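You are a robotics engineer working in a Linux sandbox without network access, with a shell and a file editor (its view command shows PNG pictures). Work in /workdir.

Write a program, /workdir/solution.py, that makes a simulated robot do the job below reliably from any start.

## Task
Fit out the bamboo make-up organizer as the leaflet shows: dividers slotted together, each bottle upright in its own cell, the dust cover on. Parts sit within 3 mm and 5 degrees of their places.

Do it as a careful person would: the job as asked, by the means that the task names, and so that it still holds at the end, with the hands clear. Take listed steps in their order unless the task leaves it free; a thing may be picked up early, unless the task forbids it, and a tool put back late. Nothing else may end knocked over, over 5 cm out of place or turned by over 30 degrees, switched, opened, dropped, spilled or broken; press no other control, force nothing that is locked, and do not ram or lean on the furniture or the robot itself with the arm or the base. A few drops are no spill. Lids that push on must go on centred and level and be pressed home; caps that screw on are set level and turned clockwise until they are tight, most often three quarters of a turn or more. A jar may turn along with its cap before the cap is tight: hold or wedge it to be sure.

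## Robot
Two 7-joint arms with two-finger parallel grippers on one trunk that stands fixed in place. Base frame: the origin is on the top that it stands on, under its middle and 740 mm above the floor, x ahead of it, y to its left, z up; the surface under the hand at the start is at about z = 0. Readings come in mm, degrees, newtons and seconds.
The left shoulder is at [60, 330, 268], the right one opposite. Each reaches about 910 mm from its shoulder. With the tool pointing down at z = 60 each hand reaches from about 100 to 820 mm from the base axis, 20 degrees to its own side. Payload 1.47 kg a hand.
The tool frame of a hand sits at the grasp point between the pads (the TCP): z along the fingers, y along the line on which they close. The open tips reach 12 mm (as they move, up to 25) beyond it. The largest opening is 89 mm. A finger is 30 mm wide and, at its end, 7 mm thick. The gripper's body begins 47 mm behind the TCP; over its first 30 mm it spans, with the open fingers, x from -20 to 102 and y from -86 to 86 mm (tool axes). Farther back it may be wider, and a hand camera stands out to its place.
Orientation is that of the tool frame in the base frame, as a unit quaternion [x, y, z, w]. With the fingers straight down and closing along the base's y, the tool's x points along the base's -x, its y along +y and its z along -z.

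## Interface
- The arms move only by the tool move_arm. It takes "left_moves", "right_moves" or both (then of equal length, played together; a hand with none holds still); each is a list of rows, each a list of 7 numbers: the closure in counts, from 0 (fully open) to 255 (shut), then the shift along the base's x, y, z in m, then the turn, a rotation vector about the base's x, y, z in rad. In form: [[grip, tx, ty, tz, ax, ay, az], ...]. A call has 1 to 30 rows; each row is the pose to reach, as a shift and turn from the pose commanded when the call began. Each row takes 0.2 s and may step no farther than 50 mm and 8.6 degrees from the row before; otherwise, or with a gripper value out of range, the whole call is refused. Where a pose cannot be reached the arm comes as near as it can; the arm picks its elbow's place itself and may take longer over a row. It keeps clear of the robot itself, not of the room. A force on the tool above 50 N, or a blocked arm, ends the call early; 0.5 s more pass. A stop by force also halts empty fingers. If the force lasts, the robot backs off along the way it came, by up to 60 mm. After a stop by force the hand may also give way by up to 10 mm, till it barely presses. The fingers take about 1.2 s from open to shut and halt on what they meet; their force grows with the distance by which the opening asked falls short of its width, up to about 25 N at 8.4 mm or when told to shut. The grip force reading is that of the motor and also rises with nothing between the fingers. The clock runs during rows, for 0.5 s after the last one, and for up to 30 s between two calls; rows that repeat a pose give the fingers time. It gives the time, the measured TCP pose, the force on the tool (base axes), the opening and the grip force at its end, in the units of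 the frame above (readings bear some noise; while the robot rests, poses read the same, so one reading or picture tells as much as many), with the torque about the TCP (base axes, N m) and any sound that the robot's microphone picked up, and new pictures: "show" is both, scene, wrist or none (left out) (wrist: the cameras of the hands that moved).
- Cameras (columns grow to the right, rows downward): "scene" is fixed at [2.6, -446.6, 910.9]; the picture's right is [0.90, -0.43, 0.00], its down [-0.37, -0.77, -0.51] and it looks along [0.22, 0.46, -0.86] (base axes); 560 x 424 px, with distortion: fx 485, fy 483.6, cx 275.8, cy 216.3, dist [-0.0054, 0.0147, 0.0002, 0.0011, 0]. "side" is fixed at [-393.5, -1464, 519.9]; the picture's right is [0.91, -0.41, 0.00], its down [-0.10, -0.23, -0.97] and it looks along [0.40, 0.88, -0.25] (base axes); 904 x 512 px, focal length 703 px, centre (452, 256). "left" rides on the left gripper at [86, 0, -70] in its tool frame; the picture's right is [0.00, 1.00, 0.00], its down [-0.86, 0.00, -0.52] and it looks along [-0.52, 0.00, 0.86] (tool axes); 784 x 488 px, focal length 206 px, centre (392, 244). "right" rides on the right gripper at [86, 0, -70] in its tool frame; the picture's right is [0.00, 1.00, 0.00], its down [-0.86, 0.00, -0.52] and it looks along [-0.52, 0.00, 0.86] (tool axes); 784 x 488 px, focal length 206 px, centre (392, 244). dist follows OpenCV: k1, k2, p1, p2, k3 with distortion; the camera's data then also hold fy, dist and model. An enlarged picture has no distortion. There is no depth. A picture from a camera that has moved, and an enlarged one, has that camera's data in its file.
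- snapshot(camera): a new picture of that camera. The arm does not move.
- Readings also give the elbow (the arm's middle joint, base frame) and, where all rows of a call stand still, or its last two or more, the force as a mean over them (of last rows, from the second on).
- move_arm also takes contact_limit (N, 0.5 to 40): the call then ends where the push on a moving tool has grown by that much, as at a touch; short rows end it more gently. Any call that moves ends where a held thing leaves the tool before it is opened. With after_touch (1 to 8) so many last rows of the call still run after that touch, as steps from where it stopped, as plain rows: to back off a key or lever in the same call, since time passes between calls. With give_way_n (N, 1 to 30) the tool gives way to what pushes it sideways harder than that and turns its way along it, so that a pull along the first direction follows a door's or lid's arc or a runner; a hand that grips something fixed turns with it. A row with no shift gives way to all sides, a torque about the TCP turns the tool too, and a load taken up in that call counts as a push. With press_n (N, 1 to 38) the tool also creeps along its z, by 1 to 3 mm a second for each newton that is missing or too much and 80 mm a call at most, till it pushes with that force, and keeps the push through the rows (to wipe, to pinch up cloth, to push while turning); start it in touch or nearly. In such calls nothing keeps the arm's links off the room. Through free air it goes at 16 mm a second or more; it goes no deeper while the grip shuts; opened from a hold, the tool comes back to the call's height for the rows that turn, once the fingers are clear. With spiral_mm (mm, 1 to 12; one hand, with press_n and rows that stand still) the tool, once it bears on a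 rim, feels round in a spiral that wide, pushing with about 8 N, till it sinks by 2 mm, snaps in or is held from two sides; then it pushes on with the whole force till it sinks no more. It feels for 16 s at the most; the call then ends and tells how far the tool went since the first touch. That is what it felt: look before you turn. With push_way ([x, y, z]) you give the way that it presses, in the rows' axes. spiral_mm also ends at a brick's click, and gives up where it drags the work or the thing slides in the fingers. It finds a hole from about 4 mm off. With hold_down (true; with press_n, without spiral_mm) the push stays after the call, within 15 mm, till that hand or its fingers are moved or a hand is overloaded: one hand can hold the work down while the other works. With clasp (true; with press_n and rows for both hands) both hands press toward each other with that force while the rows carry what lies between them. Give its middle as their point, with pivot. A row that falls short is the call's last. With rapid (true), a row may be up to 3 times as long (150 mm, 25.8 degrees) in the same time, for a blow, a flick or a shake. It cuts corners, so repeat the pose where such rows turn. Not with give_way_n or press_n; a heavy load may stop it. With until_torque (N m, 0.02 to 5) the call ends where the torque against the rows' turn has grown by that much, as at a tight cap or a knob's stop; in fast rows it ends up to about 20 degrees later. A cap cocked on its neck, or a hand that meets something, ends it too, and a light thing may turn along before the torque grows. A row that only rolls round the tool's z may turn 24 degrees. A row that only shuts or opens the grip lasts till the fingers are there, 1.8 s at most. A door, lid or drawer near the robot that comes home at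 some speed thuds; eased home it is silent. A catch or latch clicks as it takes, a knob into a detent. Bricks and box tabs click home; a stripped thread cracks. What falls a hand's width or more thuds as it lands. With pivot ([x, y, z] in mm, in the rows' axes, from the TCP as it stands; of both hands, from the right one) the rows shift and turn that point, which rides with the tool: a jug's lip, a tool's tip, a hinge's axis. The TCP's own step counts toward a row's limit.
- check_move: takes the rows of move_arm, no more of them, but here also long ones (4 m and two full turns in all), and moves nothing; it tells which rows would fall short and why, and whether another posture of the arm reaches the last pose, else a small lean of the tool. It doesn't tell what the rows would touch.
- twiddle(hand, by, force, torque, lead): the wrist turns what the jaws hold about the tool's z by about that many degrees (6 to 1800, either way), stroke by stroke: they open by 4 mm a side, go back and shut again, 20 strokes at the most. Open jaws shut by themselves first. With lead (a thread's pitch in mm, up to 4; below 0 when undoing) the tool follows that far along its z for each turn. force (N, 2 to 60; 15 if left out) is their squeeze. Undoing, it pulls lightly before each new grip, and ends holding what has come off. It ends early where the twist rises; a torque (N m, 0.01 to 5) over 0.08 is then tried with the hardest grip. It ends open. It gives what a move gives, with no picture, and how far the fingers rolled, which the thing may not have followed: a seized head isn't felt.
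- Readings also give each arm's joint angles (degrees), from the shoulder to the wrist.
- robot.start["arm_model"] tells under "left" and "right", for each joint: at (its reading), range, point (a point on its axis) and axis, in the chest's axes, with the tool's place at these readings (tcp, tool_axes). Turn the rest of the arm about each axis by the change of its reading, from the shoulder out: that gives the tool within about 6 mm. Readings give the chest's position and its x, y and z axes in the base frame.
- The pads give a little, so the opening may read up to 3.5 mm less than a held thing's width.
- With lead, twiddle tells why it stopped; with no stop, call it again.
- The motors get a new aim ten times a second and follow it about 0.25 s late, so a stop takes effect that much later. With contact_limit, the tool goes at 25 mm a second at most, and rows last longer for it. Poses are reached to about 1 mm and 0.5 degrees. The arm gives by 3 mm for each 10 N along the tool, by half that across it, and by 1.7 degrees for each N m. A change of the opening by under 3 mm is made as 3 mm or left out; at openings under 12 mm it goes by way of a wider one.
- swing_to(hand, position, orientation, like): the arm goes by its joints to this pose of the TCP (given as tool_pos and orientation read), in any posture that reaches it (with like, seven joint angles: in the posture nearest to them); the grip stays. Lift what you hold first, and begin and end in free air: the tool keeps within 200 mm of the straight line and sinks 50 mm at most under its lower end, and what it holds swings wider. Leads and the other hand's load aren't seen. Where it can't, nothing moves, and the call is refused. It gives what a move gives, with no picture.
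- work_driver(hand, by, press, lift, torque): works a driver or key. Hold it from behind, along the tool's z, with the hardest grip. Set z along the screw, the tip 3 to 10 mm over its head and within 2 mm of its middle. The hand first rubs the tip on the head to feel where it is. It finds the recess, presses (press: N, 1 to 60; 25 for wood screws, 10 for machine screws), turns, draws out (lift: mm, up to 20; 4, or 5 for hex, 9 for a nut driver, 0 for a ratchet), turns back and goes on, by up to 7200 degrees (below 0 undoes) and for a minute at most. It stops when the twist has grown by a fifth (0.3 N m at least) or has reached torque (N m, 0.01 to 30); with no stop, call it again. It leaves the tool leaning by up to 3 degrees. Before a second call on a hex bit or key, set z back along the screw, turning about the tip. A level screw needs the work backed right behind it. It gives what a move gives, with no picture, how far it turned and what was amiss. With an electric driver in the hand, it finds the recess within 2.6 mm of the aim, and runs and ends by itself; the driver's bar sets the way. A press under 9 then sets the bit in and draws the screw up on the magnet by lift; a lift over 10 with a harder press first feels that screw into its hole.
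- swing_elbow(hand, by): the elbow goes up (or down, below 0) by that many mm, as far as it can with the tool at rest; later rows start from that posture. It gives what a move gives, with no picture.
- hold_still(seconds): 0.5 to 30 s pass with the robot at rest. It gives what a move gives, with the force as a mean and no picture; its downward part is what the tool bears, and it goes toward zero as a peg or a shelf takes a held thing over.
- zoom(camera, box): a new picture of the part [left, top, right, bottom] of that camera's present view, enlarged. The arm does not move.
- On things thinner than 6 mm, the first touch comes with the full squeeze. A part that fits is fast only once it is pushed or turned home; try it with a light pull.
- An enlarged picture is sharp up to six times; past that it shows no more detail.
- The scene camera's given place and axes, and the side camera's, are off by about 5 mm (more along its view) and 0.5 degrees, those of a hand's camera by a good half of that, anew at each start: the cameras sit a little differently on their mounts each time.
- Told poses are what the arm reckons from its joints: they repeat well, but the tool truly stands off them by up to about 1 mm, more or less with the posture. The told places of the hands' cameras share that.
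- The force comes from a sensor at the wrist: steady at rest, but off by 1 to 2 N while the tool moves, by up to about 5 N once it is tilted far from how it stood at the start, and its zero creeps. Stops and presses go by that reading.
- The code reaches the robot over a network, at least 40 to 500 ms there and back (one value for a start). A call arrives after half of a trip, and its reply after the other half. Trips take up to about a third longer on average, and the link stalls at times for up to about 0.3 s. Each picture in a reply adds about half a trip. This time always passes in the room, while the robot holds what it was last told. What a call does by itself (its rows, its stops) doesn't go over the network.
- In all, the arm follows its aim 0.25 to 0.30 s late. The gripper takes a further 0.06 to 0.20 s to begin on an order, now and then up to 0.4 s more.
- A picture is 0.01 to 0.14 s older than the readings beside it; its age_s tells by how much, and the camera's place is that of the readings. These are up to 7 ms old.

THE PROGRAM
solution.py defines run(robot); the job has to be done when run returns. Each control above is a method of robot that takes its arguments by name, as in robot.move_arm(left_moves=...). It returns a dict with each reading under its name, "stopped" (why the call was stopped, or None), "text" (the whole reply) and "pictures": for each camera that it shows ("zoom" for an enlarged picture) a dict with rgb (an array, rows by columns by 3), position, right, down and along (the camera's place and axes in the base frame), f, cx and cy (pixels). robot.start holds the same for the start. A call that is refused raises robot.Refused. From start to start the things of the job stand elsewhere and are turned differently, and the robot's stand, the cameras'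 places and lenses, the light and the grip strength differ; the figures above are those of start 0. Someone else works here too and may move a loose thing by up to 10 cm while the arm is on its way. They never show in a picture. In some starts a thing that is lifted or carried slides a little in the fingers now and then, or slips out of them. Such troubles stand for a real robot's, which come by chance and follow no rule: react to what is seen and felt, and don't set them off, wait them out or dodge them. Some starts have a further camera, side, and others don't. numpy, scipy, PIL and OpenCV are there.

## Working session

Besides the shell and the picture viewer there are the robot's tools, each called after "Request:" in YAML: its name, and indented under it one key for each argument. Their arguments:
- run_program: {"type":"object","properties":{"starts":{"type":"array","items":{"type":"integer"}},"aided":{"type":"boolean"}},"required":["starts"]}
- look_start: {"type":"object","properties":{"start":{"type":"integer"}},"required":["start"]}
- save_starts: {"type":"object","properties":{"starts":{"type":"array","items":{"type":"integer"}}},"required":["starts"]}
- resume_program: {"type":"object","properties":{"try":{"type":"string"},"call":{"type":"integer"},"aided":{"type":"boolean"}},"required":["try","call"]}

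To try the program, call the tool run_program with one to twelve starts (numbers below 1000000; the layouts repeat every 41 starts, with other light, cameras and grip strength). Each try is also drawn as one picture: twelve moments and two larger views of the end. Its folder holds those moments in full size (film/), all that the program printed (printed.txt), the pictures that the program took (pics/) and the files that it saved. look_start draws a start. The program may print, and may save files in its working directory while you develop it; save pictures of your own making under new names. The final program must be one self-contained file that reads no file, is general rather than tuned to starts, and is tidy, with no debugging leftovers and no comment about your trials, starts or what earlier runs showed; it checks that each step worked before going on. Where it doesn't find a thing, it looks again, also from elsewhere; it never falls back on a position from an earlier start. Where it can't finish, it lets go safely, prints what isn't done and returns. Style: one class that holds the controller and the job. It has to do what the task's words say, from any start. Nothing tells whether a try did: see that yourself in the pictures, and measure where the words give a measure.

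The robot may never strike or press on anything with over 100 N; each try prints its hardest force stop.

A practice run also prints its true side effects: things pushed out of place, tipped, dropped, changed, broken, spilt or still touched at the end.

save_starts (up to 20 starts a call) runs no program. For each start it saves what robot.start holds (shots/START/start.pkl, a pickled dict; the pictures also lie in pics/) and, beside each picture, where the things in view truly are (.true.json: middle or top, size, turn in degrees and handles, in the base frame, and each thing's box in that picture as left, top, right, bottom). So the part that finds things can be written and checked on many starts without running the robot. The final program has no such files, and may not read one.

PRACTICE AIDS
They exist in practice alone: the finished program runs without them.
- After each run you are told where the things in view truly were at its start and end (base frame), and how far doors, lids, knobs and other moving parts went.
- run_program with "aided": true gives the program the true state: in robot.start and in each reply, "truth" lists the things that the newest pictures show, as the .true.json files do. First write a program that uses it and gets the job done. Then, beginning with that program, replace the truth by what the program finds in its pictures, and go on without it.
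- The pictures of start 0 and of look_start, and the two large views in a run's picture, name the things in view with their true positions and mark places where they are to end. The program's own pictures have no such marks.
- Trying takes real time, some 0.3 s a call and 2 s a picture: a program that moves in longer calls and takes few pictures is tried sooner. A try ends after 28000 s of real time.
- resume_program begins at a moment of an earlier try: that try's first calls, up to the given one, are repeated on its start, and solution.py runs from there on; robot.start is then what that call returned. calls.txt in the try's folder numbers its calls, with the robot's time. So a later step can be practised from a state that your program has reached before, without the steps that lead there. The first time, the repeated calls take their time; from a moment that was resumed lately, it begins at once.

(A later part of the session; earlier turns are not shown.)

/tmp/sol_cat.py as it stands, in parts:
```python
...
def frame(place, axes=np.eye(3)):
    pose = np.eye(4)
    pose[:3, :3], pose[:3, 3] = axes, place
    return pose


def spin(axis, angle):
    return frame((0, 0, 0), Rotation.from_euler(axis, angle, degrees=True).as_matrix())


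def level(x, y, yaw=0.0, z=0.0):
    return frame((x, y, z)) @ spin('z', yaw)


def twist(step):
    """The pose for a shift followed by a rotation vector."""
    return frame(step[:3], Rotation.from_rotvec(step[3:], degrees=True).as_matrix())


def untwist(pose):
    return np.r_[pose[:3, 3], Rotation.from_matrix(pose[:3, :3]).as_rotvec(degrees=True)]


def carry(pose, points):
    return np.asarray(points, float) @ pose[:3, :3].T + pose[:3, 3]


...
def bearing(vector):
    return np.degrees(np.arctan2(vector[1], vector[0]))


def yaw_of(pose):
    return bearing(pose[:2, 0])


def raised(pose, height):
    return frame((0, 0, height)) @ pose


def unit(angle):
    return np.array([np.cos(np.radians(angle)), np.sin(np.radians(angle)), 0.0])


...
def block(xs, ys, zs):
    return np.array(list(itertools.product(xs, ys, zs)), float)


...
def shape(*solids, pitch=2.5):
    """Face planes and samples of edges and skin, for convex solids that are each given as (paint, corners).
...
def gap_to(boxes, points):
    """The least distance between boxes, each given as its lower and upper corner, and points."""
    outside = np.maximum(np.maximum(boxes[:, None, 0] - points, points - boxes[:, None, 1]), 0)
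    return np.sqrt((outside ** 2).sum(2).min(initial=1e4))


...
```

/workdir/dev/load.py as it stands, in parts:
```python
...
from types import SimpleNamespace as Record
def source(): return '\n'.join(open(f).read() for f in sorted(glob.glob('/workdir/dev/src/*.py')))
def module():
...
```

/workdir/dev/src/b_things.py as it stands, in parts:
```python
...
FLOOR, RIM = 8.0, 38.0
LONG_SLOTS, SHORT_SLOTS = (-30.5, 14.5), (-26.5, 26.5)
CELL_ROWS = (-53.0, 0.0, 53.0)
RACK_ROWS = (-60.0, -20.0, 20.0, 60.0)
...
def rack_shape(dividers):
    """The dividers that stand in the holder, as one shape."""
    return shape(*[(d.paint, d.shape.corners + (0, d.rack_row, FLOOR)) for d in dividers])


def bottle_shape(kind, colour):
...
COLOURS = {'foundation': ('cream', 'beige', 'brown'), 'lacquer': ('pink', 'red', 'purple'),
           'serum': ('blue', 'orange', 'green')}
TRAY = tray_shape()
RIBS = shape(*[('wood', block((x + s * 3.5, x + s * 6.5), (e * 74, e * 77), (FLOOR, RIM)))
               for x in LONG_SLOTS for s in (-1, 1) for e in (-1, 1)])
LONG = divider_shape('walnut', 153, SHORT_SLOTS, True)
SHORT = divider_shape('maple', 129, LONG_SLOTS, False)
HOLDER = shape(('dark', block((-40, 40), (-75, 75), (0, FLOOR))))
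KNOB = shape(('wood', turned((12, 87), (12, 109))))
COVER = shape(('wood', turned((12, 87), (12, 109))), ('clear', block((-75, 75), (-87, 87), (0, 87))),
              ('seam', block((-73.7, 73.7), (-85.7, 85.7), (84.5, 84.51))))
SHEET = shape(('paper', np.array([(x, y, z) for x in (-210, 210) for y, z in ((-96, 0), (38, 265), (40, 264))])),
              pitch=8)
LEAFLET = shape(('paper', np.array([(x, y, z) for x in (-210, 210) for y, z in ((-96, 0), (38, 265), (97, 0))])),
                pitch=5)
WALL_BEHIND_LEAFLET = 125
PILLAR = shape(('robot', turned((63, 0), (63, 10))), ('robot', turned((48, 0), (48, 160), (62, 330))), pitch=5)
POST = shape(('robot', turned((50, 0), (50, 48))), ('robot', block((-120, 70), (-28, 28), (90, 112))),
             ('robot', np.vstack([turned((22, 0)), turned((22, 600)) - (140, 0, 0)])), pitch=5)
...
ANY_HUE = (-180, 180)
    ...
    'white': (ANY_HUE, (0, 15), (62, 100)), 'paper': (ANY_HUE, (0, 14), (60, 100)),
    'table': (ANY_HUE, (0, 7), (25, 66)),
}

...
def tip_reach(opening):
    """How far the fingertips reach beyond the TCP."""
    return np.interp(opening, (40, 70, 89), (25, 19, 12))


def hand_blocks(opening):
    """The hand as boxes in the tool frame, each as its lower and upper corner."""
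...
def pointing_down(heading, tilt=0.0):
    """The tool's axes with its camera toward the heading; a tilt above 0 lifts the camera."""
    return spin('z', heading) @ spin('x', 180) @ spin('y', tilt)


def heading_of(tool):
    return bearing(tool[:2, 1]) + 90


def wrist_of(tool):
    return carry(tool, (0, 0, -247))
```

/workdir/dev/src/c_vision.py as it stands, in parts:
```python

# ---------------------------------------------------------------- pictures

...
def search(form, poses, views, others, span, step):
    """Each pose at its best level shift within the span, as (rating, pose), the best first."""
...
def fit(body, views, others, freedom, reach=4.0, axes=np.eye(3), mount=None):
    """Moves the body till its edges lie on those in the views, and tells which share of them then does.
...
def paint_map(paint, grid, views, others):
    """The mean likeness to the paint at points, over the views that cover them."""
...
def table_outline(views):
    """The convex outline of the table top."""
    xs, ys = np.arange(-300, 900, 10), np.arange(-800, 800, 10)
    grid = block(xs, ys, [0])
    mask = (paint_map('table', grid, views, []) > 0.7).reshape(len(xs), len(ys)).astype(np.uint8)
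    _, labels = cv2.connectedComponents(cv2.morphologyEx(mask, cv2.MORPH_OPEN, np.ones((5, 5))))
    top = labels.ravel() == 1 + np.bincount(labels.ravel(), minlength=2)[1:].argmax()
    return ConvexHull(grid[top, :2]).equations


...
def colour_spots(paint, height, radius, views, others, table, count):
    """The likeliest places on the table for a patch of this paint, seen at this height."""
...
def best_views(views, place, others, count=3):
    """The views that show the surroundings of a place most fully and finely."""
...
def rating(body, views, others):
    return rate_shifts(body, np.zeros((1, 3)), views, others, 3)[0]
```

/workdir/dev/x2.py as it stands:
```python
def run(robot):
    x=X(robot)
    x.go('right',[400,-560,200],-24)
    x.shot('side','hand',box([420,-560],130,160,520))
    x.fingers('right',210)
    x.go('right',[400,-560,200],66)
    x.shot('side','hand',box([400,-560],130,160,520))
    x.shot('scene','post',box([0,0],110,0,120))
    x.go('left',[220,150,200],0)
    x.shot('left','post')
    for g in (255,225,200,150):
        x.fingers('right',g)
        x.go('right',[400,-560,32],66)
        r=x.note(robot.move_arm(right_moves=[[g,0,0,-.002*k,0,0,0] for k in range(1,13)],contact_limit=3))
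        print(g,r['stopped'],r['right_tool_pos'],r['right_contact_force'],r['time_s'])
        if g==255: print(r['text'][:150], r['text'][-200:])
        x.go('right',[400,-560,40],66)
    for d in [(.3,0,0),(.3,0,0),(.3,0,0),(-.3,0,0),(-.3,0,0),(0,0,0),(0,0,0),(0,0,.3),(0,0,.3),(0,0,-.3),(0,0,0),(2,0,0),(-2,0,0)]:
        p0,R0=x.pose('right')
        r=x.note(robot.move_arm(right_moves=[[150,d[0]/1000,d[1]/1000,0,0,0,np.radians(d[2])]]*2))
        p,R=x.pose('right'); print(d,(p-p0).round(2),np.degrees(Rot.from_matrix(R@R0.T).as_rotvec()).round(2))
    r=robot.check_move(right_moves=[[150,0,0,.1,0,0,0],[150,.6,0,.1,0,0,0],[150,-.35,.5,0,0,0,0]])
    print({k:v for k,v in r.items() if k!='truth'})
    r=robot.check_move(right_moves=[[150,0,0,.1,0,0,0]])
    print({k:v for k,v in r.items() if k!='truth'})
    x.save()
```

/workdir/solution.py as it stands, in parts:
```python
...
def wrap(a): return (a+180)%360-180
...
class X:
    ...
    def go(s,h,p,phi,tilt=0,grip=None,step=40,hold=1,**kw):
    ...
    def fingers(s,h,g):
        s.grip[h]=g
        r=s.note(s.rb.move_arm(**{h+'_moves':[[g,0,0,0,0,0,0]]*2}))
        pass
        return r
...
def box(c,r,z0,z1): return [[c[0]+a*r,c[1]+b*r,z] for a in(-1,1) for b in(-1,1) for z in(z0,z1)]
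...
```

```bash
cd /workdir; python3 - <<'E'
p='dev/src/b_things.py'; s=open(p).read()
s=s.replace("""    'table': (ANY_HUE, (0, 7), (25, 66)),
""","""    'grey': (ANY_HUE, (0, 6), (25, 66)), 'slate': ((-170, -50), (0, 25), (20, 70)),
""")
open(p,'w').write(s)
p='dev/src/c_vision.py'; s=open(p).read()
s=s.replace("""    mask = (paint_map('table', grid, views, []) > 0.7).reshape(len(xs), len(ys)).astype(np.uint8)
""","""    match = sum(paint_map(paint, grid, views, []) for paint in ('grey', 'slate'))
    mask = (match > 0.7).reshape(len(xs), len(ys)).astype(np.uint8)
""")
open(p,'w').write(s)
E
cat > dev/src/d_control.py <<'E'

# ---------------------------------------------------------------- the robot and its job

ROW_SHIFT, ROW_TURN = 35.0, 8.0
SAFE_TIP_HEIGHT = 135.0
OPEN = 88.0
ON_TABLE = (8, 8, 0, 0, 0, 8)


class OrganizerJob:
    def __init__(self, robot):
        self.robot, self.reading = robot, robot.start
        self.hands = [self.new_hand('left', 1), self.new_hand('right', -1)]
        self.fixtures = [Record(shape=POST, pose=np.eye(4))]
        self.fixtures += [Record(shape=PILLAR, pose=frame(hand.shoulder * (1, 1, 0))) for hand in self.hands]
        self.leaflet = Record(shape=LEAFLET, pose=None)
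        self.tray = Record(name='tray', shape=TRAY, pose=None)
        self.holder = Record(shape=HOLDER, pose=None)
        self.table = None
        self.parts = self.list_parts()

    def new_hand(self, name, side):
        """`aim` is the pose last commanded; `mount` is how the camera sits off its told place."""
        hand = Record(name=name, side=side, shoulder=np.array([60.0, 330.0 * side, 268.0]), opening=OPEN,
                      mount=Record(pose=np.eye(4)), load=None, parked=False)
        hand.aim = self.measured(hand)
        first = self.view_from(hand, self.robot.start['pictures'][name])
        hand.camera = Record(pose=inv(hand.aim) @ first.told, focal=first.focal, centre=first.centre,
                             size=np.array(first.rgb.shape[1::-1]))
        return hand

    @staticmethod
    def list_parts():
        """The parts in the leaflet's order, with their seats in the tray's frame.

        A part is pinched, `width` across, with the fingertips `tip` above its foot, at one of the `spots` along it.
        """
        def part(name, kind, paint, form, seat, period, width, tip, spots=(0,), rack_row=None):
            return Record(name=name, kind=kind, paint=paint, shape=form, seat=seat, period=period, width=width,
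                          tip=tip, spots=spots, rack_row=rack_row, pose=None, in_tray=False, done=False)

        parts = [part(f'long divider {n + 1}', 'divider', 'walnut', LONG, level(x, 0, 90, FLOOR), 180, 5, 13,
                      (0, -46, 46, -55, 55), RACK_ROWS[1 - n]) for n, x in enumerate(LONG_SLOTS)]
        parts += [part(f'short divider {n + 1}', 'divider', 'maple', SHORT, level(0, y, 0, FLOOR), 360, 5, 13,
                       (-8, 41), RACK_ROWS[3 - n]) for n, y in enumerate(SHORT_SLOTS)]
        for kind, x, period, width, tip in (('foundation', -49, 180, 19, 54), ('lacquer', -8, 180, 16, 52),
                                            ('serum', 41, 0, 20, 51.5)):
            parts += [part(f'{paint} {kind}', kind, paint, bottle_shape(kind, paint), level(x, y, 0, FLOOR), period,
                           width, tip) for paint, y in zip(COLOURS[kind], CELL_ROWS)]
        return parts + [part('dust cover', 'cover', 'wood', COVER, level(0, 0, 0, FLOOR), 180, 24, 90)]

    # ------------------------------------------------------------ moving

    def measured(self, hand):
        return frame(self.reading[hand.name + '_tool_pos'],
                     Rotation.from_quat(self.reading[hand.name + '_orientation']).as_matrix())

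    def gap_of_fingers(self, hand):
        return self.reading[hand.name + '_opening']

    def rows(self, hand, poses):
        grip = int(np.interp(hand.opening, (0, 8.1, 15.9, 26.1, 46.8, 68.1, 88), (255, 230, 210, 180, 120, 60, 0)))
        return {hand.name + '_moves': [
            [grip, *((pose[:3, 3] - hand.aim[:3, 3]) / 1000).tolist(),
             *Rotation.from_matrix(pose[:3, :3] @ hand.aim[:3, :3].T).as_rotvec().tolist()] for pose in poses]}

    def play(self, hand, poses, **options):
        """Takes the hand through poses that lie a row apart, and tells whether it got to the last."""
        hand.parked = False
        for first in range(0, len(poses), 20):
            batch = poses[first:first + 20]
            self.reading = self.robot.move_arm(**self.rows(hand, batch), **options)
            hand.aim = batch[-1]
            if hand.load:
                hand.load.pose = hand.aim @ hand.hold
            off = untwist(inv(hand.aim) @ self.measured(hand))
            if self.reading['stopped'] or norm(off[:3]) > 8 or norm(off[3:]) > 3:
                hand.aim = self.measured(hand)
                if hand.load:
                    hand.load.pose = hand.aim @ hand.hold
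                return False
        return True

    def set_fingers(self, hand, opening):
        hand.opening = opening
        self.play(hand, [hand.aim] * 3)

    @staticmethod
    def line(start, end, stride=ROW_SHIFT):
        shift, turn = end[:3, 3] - start[:3, 3], untwist(end @ inv(start))[3:]
        count = int(np.ceil(max(norm(shift) / stride, norm(turn) / ROW_TURN, 1e-6)))
        return [frame(start[:3, 3] + t * shift, twist(np.r_[0, 0, 0, t * turn])[:3, :3] @ start[:3, :3])
                for t in np.arange(1, count + 1) / count]

    def slide(self, hand, end):
        return self.play(hand, self.line(hand.aim, end) + [end] * 2)

    def feel(self, hand, end, limit=4):
        """Goes straight and slowly toward a pose till the tool meets something; tells the mm left to go."""
        self.play(hand, self.line(hand.aim, end, 5) + [end], contact_limit=limit)
        return norm(self.measured(hand)[:3, 3] - end[:3, 3])

    def roll(self, hand, tool):
        """How far the camera is turned from pointing away from the shoulder; the last joint ends at about 180."""
        angle = wrap(heading_of(tool) - bearing(wrist_of(tool) - hand.shoulder))
        if tool is hand.aim:
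            joint = hand.side * self.reading[hand.name + '_joint angles'][6]
            return joint + wrap(angle - joint)
        return angle

    def strain(self, hand, tool):
        """Grows as the arm nears the ends of its range; infinite beyond them."""
        span, roll = norm(wrist_of(tool) - hand.shoulder), abs(self.roll(hand, tool))
        if not 150 < span < 635 or roll > 160:
            return np.inf
        return (roll / 110) ** 4 + (max(span - 480, 0) / 80) ** 2 + (max(260 - span, 0) / 50) ** 2

    def sweep(self, hand, start, end, bulge):
        """Poses along a line, or an arc if it bulges sideways, with the wrist rolling the way that it can."""
        a, b = start[:3, 3], end[:3, 3]
        side = np.cross((0, 0, 1), b - a) * bulge
        leans = [inv(spin('z', heading_of(tool))) @ frame((0, 0, 0), tool[:3, :3]) for tool in (start, end)]
        lean = untwist(leans[1] @ inv(leans[0]))

        def place(t):
            return a + t * (b - a) + 4 * t * (1 - t) * side

        bearings = [bearing(p - hand.shoulder) for p in (wrist_of(start), *map(place, (0.25, 0.5, 0.75)), wrist_of(end))]
        turn = wrap(np.diff(bearings)).sum() + self.roll(hand, end) - self.roll(hand, start)
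        count = int(np.ceil(max(np.hypot(norm(b - a), 4 * norm(side)) / ROW_SHIFT,
                                (abs(turn) + norm(lean)) / ROW_TURN, 1e-6)))
        return [frame(place(t)) @ spin('z', heading_of(start) + t * turn) @ twist(t * lean) @ leans[0]
                for t in np.arange(1, count + 1) / count]

    def things(self, *but):
        """All whose place is known, except those named."""
        bodies = [self.leaflet, *self.fixtures, self.tray, self.holder, *self.parts]
        return [b for b in bodies if b.pose is not None and not any(b is other for other in but)]

    def cloud(self, *but):
        return np.vstack([carry(body.pose, body.shape.cloud) for body in self.things(*but)])

    def room(self, tool, opening, cloud, load=None):
        """The least distance from the hand, and from a load given as (shape, hold), to anything else."""
        boxes = hand_blocks(opening)
        corners = carry(tool, boxes[:, np.array(list(itertools.product((0, 1), repeat=3))), range(3)].reshape(-1, 3))
        gaps = [corners[:, 2].min() + 3, WALL_BEHIND_LEAFLET - carry(inv(self.leaflet.pose), corners)[:, 1].max()]
        for pose, solids in [(tool, boxes)] + ([(tool @ load[1], load[0].box[None])] if load else []):
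            local = carry(inv(pose), cloud)
            near = ((local > solids[:, 0].min(0) - 25) & (local < solids[:, 1].max(0) + 25)).all(1)
            gaps.append(gap_to(solids, local[near]))
        return min(gaps)

    def route(self, hand, start, end, opening, cloud, load=None):
        """A clear way that rises, crosses and sinks, as poses a row apart; None if there is none."""
        lowest = max(start[2, 3], end[2, 3])
        ends = min(self.room(tool, opening, cloud, load) for tool in (start, end))
        for margin, extra, bulge in itertools.product((18, 8), (0, 30, 70, 130, 200), (0, 0.2, -0.2, 0.45, -0.45)):
            up, over = (raised(tool, lowest + extra - tool[2, 3]) for tool in (start, end))
            up = start if abs(up[2, 3] - start[2, 3]) < 0.5 else up
            if start is hand.aim and abs(self.roll(hand, up) - self.roll(hand, start)) > 90:
                up = start
            way = self.sweep(hand, up, over, bulge)
            if all(150 < norm(wrist_of(tool) - hand.shoulder) < 635
                   and self.room(tool, opening, cloud, load) >= min(margin, ends - 1) for tool in way):
                rise = self.line(start, up) + [up] if up is not start else []
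                sink = [over] + self.line(over, end) if over[2, 3] > end[2, 3] + 0.01 else []
                if all(self.room(tool, opening, cloud, load) >= min(margin, ends - 1) for tool in rise + sink):
                    yield rise + way + sink + [end] * 2

    def in_reach(self, hand, poses):
        keep = np.unique(np.linspace(0, len(poses) - 1, 30).round().astype(int))
        reply = self.robot.check_move(**self.rows(hand, [poses[i] for i in keep]))
        return 'fall short' not in reply['text']

    def travel(self, hand, end, opening=None):
        """Takes the hand to a pose through free air; tells whether it got there."""
        for other in self.hands:
            if other is not hand:
                self.park(other)
        return self.cross(hand, end, opening)

    def cross(self, hand, end, opening=None):
        load = hand.load and (hand.load.shape, hand.hold)
        width = hand.load.width if hand.load else max(hand.opening, opening or 0)
        for way in itertools.islice(self.route(hand, hand.aim, end, width, self.cloud(hand.load), load), 6):
            if self.in_reach(hand, way):
                hand.opening = hand.opening if opening is None else opening
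                return self.play(hand, way)
        return False

    def park(self, hand):
        """Takes an empty hand out to its own side, where it is in nobody's way."""
        for angle in () if hand.parked else (80, 100, 120, 60):
            place = hand.shoulder + 260 * unit(hand.side * angle)
            spot = frame((*place[:2], 300)) @ pointing_down(hand.side * angle)
            if self.room(spot, OPEN, self.cloud()) > 20 and self.cross(hand, spot):
                hand.parked = True
                return

    # ------------------------------------------------------------ looking

    def view_from(self, hand, picture):
        axes = Rotation.from_matrix(np.array([picture['right'], picture['down'], picture['along']]).T).as_matrix()
        return Record(rgb=picture['rgb'], told=frame(picture['position'], axes), mount=hand.mount, focal=picture['f'],
                      centre=np.array([picture['cx'], picture['cy']]) - 0.5, tool=self.measured(hand),
                      opening=self.gap_of_fingers(hand), cache={})

    def look(self, hand, *bodies, margin=25):
        """A picture from the hand's camera, enlarged to the bodies or else to what lies clear of the fingers."""
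        camera = hand.camera
        low, high = camera.size * (0.2, 0), camera.size * (0.8, 0.6)
        if bodies:
            local = carry(inv(hand.aim @ camera.pose), np.vstack([
                carry(b.pose, block(*zip(b.shape.box[0] - (margin, margin, 0), b.shape.box[1] + (margin, margin, 0))))
                for b in bodies]))
            pixels = camera.centre + camera.focal * local[:, :2] / np.maximum(local[:, 2:], 20)
            low = pixels.min(0).clip(0, camera.size - 80)
            high = pixels.max(0).clip(low + 80, camera.size)
        reply = self.robot.zoom(camera=hand.name, box=[int(v) for v in (*low, *high)])
        return self.view_from(hand, reply['pictures']['zoom'])

    def look_down_at(self, hand, place, height, rolls):
        """Brings the camera over a place, with the first wrist roll that can be reached."""
        for roll in rolls:
            heading = bearing(np.asarray(place) - hand.shoulder[:2]) + roll
            tool = frame((*(place - (86 - 0.2 * (height + 40)) * unit(heading)[:2]), height)) @ pointing_down(heading)
            if self.strain(hand, tool) < np.inf and self.room(tool, OPEN, self.cloud()) > 15 \
                    and self.travel(hand, tool, OPEN):
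                return True
        return False

E
cat > dev/src/e_find.py <<'E'
    def find_leaflet(self, views):
        facing = [level(*(620 * unit(angle))[:2], angle - 90 + yaw)
                  for angle in (-30, -10, 10, 30) for yaw in range(-60, 61, 5)]
        score, pose = max((search(SHEET, [pose @ spin('z', yaw) for yaw in (-2, 0, 2)], views, [], 18, 6)[0]
                           for _, pose in search(SHEET, facing, views, [], 150, 15)[:5]), key=lambda pair: pair[0])
        sheet = Record(shape=SHEET, pose=pose)
        fit(sheet, views, [], (20, 20, 0, 0, 0, 5), 8)
        self.leaflet.pose = sheet.pose if score > 0.6 else None
        return score > 0.6

    def survey(self):
        """Pictures of the whole work area from above."""
        views = []
        for hand in self.hands:
            for x, y, heading in ((330, 330, 0), (270, 300, 90), (240, 0, -90), (200, 130, -140)):
                tool = frame((x, y * hand.side, 320)) @ pointing_down(heading * hand.side)
                if self.room(tool, OPEN, self.cloud()) > 15 and self.travel(hand, tool, OPEN):
                    views.append(self.look(hand))
        return views

    def best_fit(self, form, guesses, views, others, span, step, freedom=ON_TABLE):
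        """The best of the poses guessed for a shape, refined, as (rating, pose)."""
        place = carry(guesses[0], form.middle)
        views = best_views(views, place, others) or views[-1:]
        best = 0.0, guesses[0]
        for _, pose in search(form, guesses, views, others, span, step)[:2]:
            body = Record(shape=form, pose=pose)
            fit(body, views, others, freedom, 1.3 * step)
            best = max(best, (rating(body, views, others), body.pose), key=lambda pair: pair[0])
        return best

    def spot(self, form, paint, height, radius, stances, span, step, views, others):
        """The pose of a shape near any patch of its paint, in one of the stances, or None."""
        found = [self.best_fit(form, [level(*place) @ stance for stance in stances], views, others, span, step)
                 for place in colour_spots(paint, height, radius, views, others, self.table, 5 if radius < 30 else 2)]
        score, pose = max(found, key=lambda pair: pair[0], default=(0, None))
        self.say('spot', paint, [round(f[0], 2) for f in found])
        return pose if score > 0.5 else None

    def move_tray(self, pose):
        if self.tray.pose is not None:
            for part in self.parts:
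                if part.in_tray:
                    part.pose = pose @ inv(self.tray.pose) @ part.pose
        self.tray.pose = pose

    def find_tray(self, views):
        """Finds the tray, and by its uneven slots which way round it stands."""
        others = self.things(self.tray, *[part for part in self.parts if part.in_tray])
        pose = self.spot(TRAY, 'wood', 30, 70, [spin('z', yaw) for yaw in range(0, 180, 6)], 30, 5, views, others)
        if pose is not None and self.tray.pose is not None and abs(wrap(yaw_of(pose) - yaw_of(self.tray.pose))) > 90:
            pose = pose @ spin('z', 180)
        if pose is not None:
            self.move_tray(pose)
        return pose is not None

    def calibrate(self, hand):
        """Learns how the camera sits on the hand by looking at the tray from all round; gives those views."""
        views = []
        for height, rolls in ((215, (-125, -105, -145)), (160, (-40, -20, -60)), (215, (40, 60, 20)),
                              (160, (125, 105, 145))):
            if self.look_down_at(hand, self.tray.pose[:2, 3], height, rolls):
                views.append(self.look(hand, self.tray))
        if len(views) >= 3:
            for reach in (6, 2):
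                share = fit(self.tray, views, self.things(self.tray), ON_TABLE, reach, mount=hand.mount)
            self.say('calibrate', hand.name, share, untwist(hand.mount.pose))
            if share > 0.7:
                return views
        hand.mount.pose = np.eye(4)
        return None

    def racked(self):
        return [part for part in self.parts if part.rack_row is not None]

    def move_holder(self, pose):
        self.holder.pose = pose
        for part in self.racked():
            part.pose = pose @ frame((0, part.rack_row, FLOOR))

    def find(self, part, views):
        """Looks for a part all over the views, and tells whether it is there."""
        if part.rack_row is not None:
            rack = self.racked()
            middle = np.mean([p.rack_row for p in rack if p.paint == part.paint])
            stances = [spin('z', yaw) @ frame((0, -middle, 0)) for yaw in range(0, 360, 6)]
            pose = self.spot(rack_shape(rack), part.paint, 30, 45, stances, 35, 5, views, self.things(self.holder, *rack))
            if pose is not None:
                self.move_holder(pose)
            return pose is not None
        others = self.things(part)
        if part.kind == 'cover':
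            pose = self.spot(KNOB, 'wood', 104, 12, [np.eye(4)], 12, 2, views, others)
            if pose is not None:
                _, pose = self.best_fit(COVER, [pose @ spin('z', yaw) for yaw in range(0, 180, 2)], views, others, 2, 2)
        else:
            stances = [spin('z', yaw) for yaw in range(0, part.period or 1, 20)]
            pose = self.spot(part.shape, part.paint, 25, 18, stances, 12, 3, views, others)
        if pose is not None:
            part.pose = pose
        return pose is not None

    def look_around(self, seek, place=None):
        """Takes ever more pictures, first near a place, till `seek` finds what it wants in them."""
        views = []
        if place is not None:
            hand = next((h for h in self.hands if not h.parked and not h.load), None)
            for rolls in ((0, 40, -40, 80), (90, -90, 120, -120)) if hand else ():
                if self.look_down_at(hand, place, 260, rolls):
                    views.append(self.look(hand))
                    if seek(views):
                        return True
        for hand in self.hands:
            for x, y in itertools.product((60, 260, 460), (130, 420)):
                if self.look_down_at(hand, np.array([x, y * hand.side]), 300, (0, 60, -60, 120, -120)):
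                    views.append(self.look(hand))
                    if seek(views[-1:]):
                        return True
        return seek(views)

    def take_stock(self):
        """Finds everything, and calibrates both cameras on the way."""
        views = [self.view_from(hand, self.robot.start['pictures'][hand.name]) for hand in self.hands]
        while not self.find_leaflet(views):
            if len(views) > 4:
                raise RuntimeError('the leaflet was not found, so the free room is unknown')
            for hand in self.hands:
                self.slide(hand, raised(hand.aim, 70))
                views.append(self.view_from(hand, self.robot.snapshot(camera=hand.name)['pictures'][hand.name]))
        for hand in self.hands:
            self.slide(hand, raised(hand.aim, max(320 - hand.aim[2, 3], 0)))
        views += self.survey()
        self.table = table_outline(views)
        if not (self.find_tray(views) or self.look_around(self.find_tray)):
            raise RuntimeError('the tray was not found')
        close = []
        for hand in self.hands[::-1]:
            taken = self.calibrate(hand) or (self.look_around(self.find_tray, self.tray.pose[:2, 3])
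                                             and self.calibrate(hand))
            if not taken:
                raise RuntimeError(f'the {hand.name} camera could not be calibrated')
            close += taken
        ways = [self.tray.pose, self.tray.pose @ spin('z', 180)]
        self.tray.pose = max(ways, key=lambda pose: rating(Record(shape=RIBS, pose=pose), taken, [self.tray]))
        order = sorted(self.parts, key=lambda part: part.paint in ('beige', 'brown', 'cream', 'wood'))
        for part in order:
            if part.pose is None:
                self.find(part, views + close)
        for part in order:
            if part.pose is None and not self.look_around(lambda more: self.find(part, more)):
                raise RuntimeError(f'the {part.name} was not found')

E
cat > dev/src/f_job.py <<'E'
    # ------------------------------------------------------------ planning a transfer

    def pinches(self, part):
        """The ways to pinch an upright part, as (cost, tool pose in the part's frame)."""
        headings = (0, 180) if part.kind == 'divider' else range(0, 360, 15)
        for spot, heading, tilt in itertools.product(part.spots, headings, (0, -12, 12, -22, 22, -32)):
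            tips = frame((spot, 0, part.tip + 15 * abs(np.sin(np.radians(tilt)))))
            yield (abs(tilt) / 6 + abs(spot) / 15,
                   tips @ pointing_down(heading, tilt) @ frame((0, 0, -tip_reach(part.width))))

    @staticmethod
    def jaws(part):
        """The opening with which the fingers go down round a part."""
        return part.width + (13 if part.kind == 'divider' else 16)

    def above(self, tool, height):
        """The tool, drawn back along its own axis till its tips stand at least so high."""
        return tool @ frame((0, 0, -max(height + 25 - tool[2, 3], 30) / -tool[2, 2]))

    def hover_height(self, part):
        return {'divider': 95, 'cover': SAFE_TIP_HEIGHT}.get(part.kind, 105)

    def carry_height(self, part):
        """How high the part's foot is lifted."""
        return 60 if part.kind == 'divider' else 105

    def plans(self, part, goals):
        """Ways to take a part to one of the goals, the easiest first, with room for the hand at both ends."""
        options = []
        for hand, (cost, pinch) in itertools.product(self.hands, self.pinches(part)):
            take = part.pose @ pinch
            cost += self.strain(hand, take) + 0.3 * hand.parked
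            for goal in goals if cost < np.inf else ():
                put = goal @ pinch
                total = cost + self.strain(hand, put) + abs(self.roll(hand, take) - self.roll(hand, put)) / 200
                options.append((total, Record(hand=hand, pinch=pinch, take=take, put=put, goal=goal)))
        options.sort(key=lambda pair: pair[0])
        cloud = self.cloud(part)
        for margin in (7, 2):
            for total, plan in options:
                if total < np.inf and all(
                        self.room(tool, opening, cloud) >= margin
                        for end, opening in ((plan.take, self.jaws(part)), (plan.put, part.width + 9))
                        for tool in [end] + self.line(end, self.above(end, self.hover_height(part)), 25)):
                    yield plan

    def plan(self, part, goals):
        """The easiest way to take the part to a goal that the arm can follow from end to end."""
        everything, cloud = self.cloud(), self.cloud(part)
        for plan in itertools.islice(self.plans(part, goals), 60):
            hand, hover = plan.hand, self.above(plan.take, self.hover_height(part))
            up, over = (raised(tool, self.carry_height(part) - foot[2, 3])
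                        for tool, foot in ((plan.take, part.pose), (plan.put, plan.goal)))
            there = next(self.route(hand, hand.aim, hover, self.jaws(part), everything), None)
            back = there and next(self.route(hand, up, over, part.width, cloud, (part.shape, inv(plan.pinch))), None)
            if back:
                for other in self.hands:
                    if other is not hand:
                        self.park(other)
                way = there[::4] + [hover, plan.take, up] + back[::3] + [over, plan.put]
                if self.in_reach(hand, there[::4] + [hover, plan.take]) and self.in_reach(hand, way):
                    self.say('plan', part.name, hand.name, untwist(plan.pinch)[:3], 'tilt',
                             np.degrees(np.arcsin(plan.pinch[2, 0])), 'rolls', self.roll(hand, plan.take),
                             self.roll(hand, plan.put))
                    return plan
        return None

    def seats(self, part):
        return [self.tray.pose @ part.seat @ spin('z', yaw) for yaw in range(0, 360, part.period or 45)]

    # ------------------------------------------------------------ picking and placing

    def recheck(self, body, view, span=9):
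        """Refines the pose of a thing that stands still from a close view; tells whether it is still there."""
        yaws = (0,) if body.shape is TRAY or body.kind in ('divider', 'serum') else (-12, 0, 12)
        score, pose = self.best_fit(body.shape, [body.pose @ spin('z', yaw) for yaw in yaws], [view],
                                    self.things(body), span, 1.5, (4, 4, 0, 0, 0, 4))
        self.say('recheck', body.name, score, untwist(inv(body.pose) @ pose))
        if score > 0.45 and body is self.tray:
            self.move_tray(pose)
        elif score > 0.45:
            body.pose = pose
        return score > 0.45

    def holds(self, hand, part):
        return -4 < self.gap_of_fingers(hand) - part.width < 2

    def pick(self, part, plan):
        """Looks at the part from above, then grips and lifts it; tells whether the hand now holds it."""
        hand = plan.hand
        if not self.travel(hand, self.above(plan.take, self.hover_height(part)), self.jaws(part)):
            return False
        if not self.recheck(part, self.look(hand, part)):
            self.look_around(lambda views: self.find(part, views), part.pose[:2, 3])
            return False
        take = part.pose @ plan.pinch
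        if self.room(take, self.jaws(part), self.cloud(part)) < 1:
            return False
        hover = self.above(take, self.hover_height(part))
        self.slide(hand, hover)
        if self.feel(hand, take) > 2:
            self.say('blocked')
            self.slide(hand, hover)
            return False
        self.set_fingers(hand, 0)
        self.say('grip', self.gap_of_fingers(hand))
        if not self.holds(hand, part):
            self.set_fingers(hand, self.jaws(part))
            self.slide(hand, hover)
            return False
        hand.load, hand.hold = part, inv(plan.pinch)
        part.rack_row, part.in_tray = None, False
        self.slide(hand, raised(hand.aim, self.carry_height(part) - part.pose[2, 3]))
        return True

    def measure_load(self, hand, view):
        """Refines how the load sits in the fingers."""
        part = hand.load
        before = part.pose
        share = fit(part, [view], self.things(part), (3, 0.7, 2, 0.3, 2, 0.5 if part.kind == 'divider' else 3), 3,
                    hand.aim[:3, :3])
        self.say('load', share, untwist(inv(before) @ part.pose))
        hand.hold = inv(hand.aim) @ part.pose
        return share > 0.5

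    def release(self, hand):
        part, hand.load = hand.load, None
        self.set_fingers(hand, part.width + 9)
        self.slide(hand, self.above(hand.aim, self.hover_height(part) + FLOOR))

    def place(self, part, plan):
        """Carries the part over its seat, takes aim from a picture and lowers it home."""
        hand, seat = plan.hand, inv(self.tray.pose) @ plan.goal

        def tool_at(height):
            return raised(self.tray.pose @ seat @ inv(hand.hold), height)

        if not self.travel(hand, tool_at(self.carry_height(part) - FLOOR)):
            raise RuntimeError('carry')
        view = self.look(hand, self.tray, part, margin=10)
        if not self.recheck(self.tray, view):
            raise RuntimeError('tray')
        self.measure_load(hand, view)
        self.slide(hand, tool_at(self.carry_height(part) - FLOOR))
        left = self.feel(hand, tool_at(-1), 5)
        self.say('left', left, self.reading[hand.name + '_contact_force'], self.reading['stopped'])
        if left > 2.5 and left < 26:
            left = self.feel(hand, tool_at(-1), 20)
            self.say('left', left, self.reading[hand.name + '_contact_force'], self.reading['stopped'])
        self.release(hand)
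        part.pose, part.in_tray = self.tray.pose @ seat, True
        view = self.look(hand, self.tray, part, margin=10)
        self.recheck(self.tray, view)
        share = fit(part, [view], self.things(part), (3, 3, 2, 0.5, 1, 3), 3)
        self.say('seated', share, untwist(inv(self.tray.pose @ seat) @ part.pose))
        return True

    def install(self, part):
        for _ in range(4):
            plan = self.plan(part, self.seats(part))
            if plan is None:
                raise RuntimeError(f'no way was found to bring the {part.name} to its place')
            if self.pick(part, plan) and self.place(part, plan):
                part.done = True
                return
        raise RuntimeError(f'the {part.name} would not go into its place')

    def say(self, *words):
        pass

    def run(self):
        try:
            self.take_stock()
            for part in self.parts:
                self.install(part)
        except (RuntimeError, self.robot.Refused) as trouble:
            print(f'Stopped: {trouble}. Not done:', ', '.join(part.name for part in self.parts if not part.done))
        for hand in self.hands:
            self.park(hand)


def run(robot):
    OrganizerJob(robot).run()
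E
cat > dev/debug.py <<'E'


# ================================================================ development hooks
import pickle, time, traceback
np.set_printoptions(precision=2, suppress=True, linewidth=200)


class Dev(OrganizerJob):
    def __init__(self, robot):
        self.log, self.truth, self.t0 = [], None, time.process_time()
        super().__init__(robot)

    def say(self, *words):
        print('[%4.0f|%3.0f|v%d]' % (self.reading['time_s'], time.process_time() - self.t0, len(self.log) - 1),
              *['%.2f' % w if isinstance(w, float) else w for w in words], flush=True)

    def view_from(self, hand, picture):
        v = super().view_from(hand, picture)
        if hasattr(self, 'parts'):
            self.log.append(dict(rgb=cv2.imencode('.png', v.rgb)[1], told=v.told, mount=hand.mount.pose.copy(), focal=v.focal, centre=v.centre,
                                 tool=v.tool, opening=v.opening, hand=hand.name, aim=hand.aim.copy(), load=hand.load and hand.load.name,
                                 time=self.reading['time_s'], truth=self.truth, poses={
                                     b.name: b.pose.copy() for b in [self.tray, *self.parts] if b.pose is not None},
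                                 leaflet=self.leaflet.pose, holder=self.holder.pose))
        return v

    def play(self, hand, poses, **options):
        ok = super().play(hand, poses, **options)
        if not ok and not options:
            self.say('PLAY SHORT', hand.name, self.reading['stopped'], untwist(inv(poses[-1]) @ hand.aim), self.reading['text'][:300])
        if 'sound' in self.reading['text'].lower() or 'thud' in self.reading['text']:
            self.say('SOUND', [l for l in self.reading['text'].split('\n') if 'ound' in l or 'thud' in l])
        return ok

    def take_stock(self):
        super().take_stock()
        self.say('stock', {b.name: (*b.pose[:2, 3].round().astype(int).tolist(), round(yaw_of(b.pose))) for b in [self.tray, *self.parts]})


class Tap:
    def __init__(self, robot):
        self._r, self.job, self.calls = robot, None, {}

    def __getattr__(self, name):
        f = getattr(self._r, name)
        if name in ('start', 'Refused'):
            return f

        def call(**kw):
            r = f(**kw)
            self.calls[name] = self.calls.get(name, 0) + 1
            if self.job is not None:
                if r.get('truth'):
                    self.job.truth = r['truth']
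                if name == 'check_move' and 'fall short' in r['text']:
                    self.job.say('  check:', r['text'][:230].replace('\n', ' '))
            return r
        return call


def run(robot):
    tap = Tap(robot)
    job = tap.job = Dev(tap)
    try:
        job.run()
    except Exception:
        print(traceback.format_exc())
    pickle.dump(job.log, open('log.pkl', 'wb'))
    print('END', tap.calls, 'done', sum(p.done for p in job.parts), 'time', job.reading['time_s'])
E
cat > dev/build.py <<'E'
import sys,re; sys.path.insert(0,'/workdir/dev')
from load import source
s=source()
if 'final' in sys.argv:
    import ast
    lines=s.split('\n'); drop=set()
    for n in ast.walk(ast.parse(s)):
        if isinstance(n,ast.Expr) and isinstance(n.value,ast.Call) and getattr(n.value.func,'attr','')=='say': drop|=set(range(n.lineno-1,n.end_lineno))
        if isinstance(n,ast.FunctionDef) and n.name=='say': drop|=set(range(n.lineno-1,n.end_lineno+1))
    s='\n'.join(l for i,l in enumerate(lines) if i not in drop)
    s=re.sub(r'\n{4,}','\n\n\n',s); s=re.sub(r'\n{3,}(    )',r'\n\n\1',s)
else:
    s+=open('/workdir/dev/debug.py').read()
    for extra in sys.argv[1:]: s+='\n'+open(extra).read()
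compile(s,'solution.py','exec'); open('/workdir/solution.py','w').write(s); print(len(s.split('\n')),'lines')
E
python3 dev/build.py; python3 -m pyflakes solution.py 2>&1 | head
```

```text
1181 lines
python3.13: No module named pyflakes
```

Request:
run_program:
  starts: [0]
  aided: true

```text
start 0: the program ran to its end; ended at 197 s after 147 calls; force stops 0; side effects: og short1 is still touched; picture: runs/011_start0/film.png
truly, at the start (base frame, mm): bamboo organizer middle [439.0, 53.0, 19.0], turned 101.0 degrees; long brown divider middle [134.0, 176.0, 23.0], turned -81.0 degrees; short cream divider middle [213.0, 189.0, 23.0], turned -81.0 degrees; long brown divider middle [174.0, 182.0, 23.0], turned -81.0 degrees; short cream divider middle [253.0, 195.0, 23.0], turned -81.0 degrees; brown foundation bottle middle [173.0, -283.0, 37.0], turned 122.0 degrees; beige foundation bottle middle [439.0, -215.0, 37.0], turned 117.0 degrees; cream foundation bottle middle [377.0, -198.0, 37.0], turned -18.0 degrees; purple nail lacquer bottle middle [193.0, -25.0, 35.0], turned -23.0 degrees; red nail lacquer bottle middle [358.0, -398.0, 35.0], turned -121.0 degrees; pink nail lacquer bottle middle [531.0, -105.0, 35.0], turned 45.0 degrees; green serum bottle middle [275.0, 43.0, 39.0], turned -53.0 degrees; orange serum bottle middle [342.0, -87.0, 39.0], turned 173.0 degrees; blue serum bottle middle [285.0, -257.0, 39.0], turned -107.0 degrees; clear dust cover middle [527.0, 297.0, 55.0], turned 59.0 degrees; divider holder middle [193.0, 186.0, 9.0], turned -81.0 degrees
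truly, at the end (base frame, mm): bamboo organizer middle [439.0, 53.0, 19.0], turned 101.0 degrees; long brown divider middle [439.0, 68.0, 38.0], turned 10.0 degrees; short cream divider middle [216.0, 190.0, 23.0], turned -80.0 degrees; long brown divider middle [448.0, 24.0, 38.0], turned 10.0 degrees; short cream divider middle [99.0, 549.0, 277.0], turned 80.0 degrees; brown foundation bottle middle [173.0, -283.0, 37.0], turned 122.0 degrees; beige foundation bottle middle [439.0, -215.0, 37.0], turned 117.0 degrees; cream foundation bottle middle [377.0, -198.0, 37.0], turned -18.0 degrees; purple nail lacquer bottle middle [193.0, -25.0, 35.0], turned -23.0 degrees; red nail lacquer bottle middle [358.0, -398.0, 35.0], turned -121.0 degrees; pink nail lacquer bottle middle [531.0, -105.0, 35.0], turned 45.0 degrees; green serum bottle middle [275.0, 43.0, 39.0], turned -53.0 degrees; orange serum bottle middle [342.0, -87.0, 39.0], turned 173.0 degrees; blue serum bottle middle [285.0, -257.0, 39.0], turned -107.0 degrees; clear dust cover middle [527.0, 297.0, 55.0], turned 59.0 degrees
.04 40.27
[ 156| 26|v19] recheck long divider 2 0.75 [-2.53  1.25 -0.   -0.    0.   -1.42]
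[ 163| 26|v19] grip 4.80
[ 168| 26|v20] recheck tray 0.72 [ 0.05  0.8   0.    0.    0.   -0.01]
[ 168| 26|v20] load 0.92 [-0.02  1.14 -0.08 -0.24  0.32 -0.13]
[ 172| 26|v20] left 23.74 [0.3, -0.2, -0.1] stopped in row 9 (left hand): the force on the tool changed by as much as was asked; the commanded pose now lies on the row's line, as far along as the tool got
[ 174| 26|v20] left 13.43 [0.5, -0.2, -0.3] stopped in row 5 (left hand): the force on the tool changed by as much as was asked; the commanded pose now lies on the row's line, as far along as the tool got
[ 176| 26|v21] recheck tray 0.72 [ 0.13  0.21 -0.   -0.   -0.   -0.04]
[ 176| 26|v21] seated 0.89 [ 0.69 -0.06  2.39 -0.1  -0.21 -0.27]
[ 176| 26|v21] plan short divider 1 left [41.  0. 38.] tilt 0.00 rolls -38.16 130.19
[ 181| 26|v22] recheck short divider 1 0.90 [-0.96  1.73  0.   -0.    0.   -1.54]
[ 188| 26|v22] grip 5.10
[ 189| 26|v22]   check: left hand would fall short: row 23, 24, 25 (row 23: joint 7 at its end (1 is at the shoulder); short by 0.0 mm and 4.0 degrees; another posture of the arm reaches the last pose)
[ 189| 26|v22]   check: left hand would fall short: row 23, 24, 25 (row 23: joint 7 at its end (1 is at the shoulder); short by 0.0 mm and 4.0 degrees; another posture of the arm reaches the last pose)
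[ 189| 27|v22]   check: left hand would fall short: row 23, 24, 25 (row 23: joint 7 at its end (1 is at the shoulder); short by 0.0 mm and 4.0 degrees; another posture of the arm reaches the last pose)
[ 189| 27|v22]   check: left hand would fall short: row 25, 26, 27, 28, 29 (row 25: joint 7 at its end (1 is at the shoulder); short by 0.0 mm and 4.0 degrees; another posture of the arm reaches the last pose)
[ 189| 27|v22]   check: left hand would fall short: row 25, 26, 27, 28, 29 (row 25: joint 7 at its end (1 is at the shoulder); short by 0.0 mm and 4.0 degrees; another posture of the arm reaches the last pose)
[ 189| 27|v22]   check: left hand would fall short: row 25, 26, 27, 28, 29 (row 25: joint 7 at its end (1 is at the shoulder); short by 0.0 mm and 4.0 degrees; another posture of the arm reaches the last pose)
Stopped: carry. Not done: short divider 1, short divider 2, cream foundation, beige foundation, brown foundation, pink lacquer, red lacquer, purple lacquer, blue serum, orange serum, green serum, dust cover
END {'move_arm': 59, 'check_move': 67, 'zoom': 21} done 2 time 197.1
```

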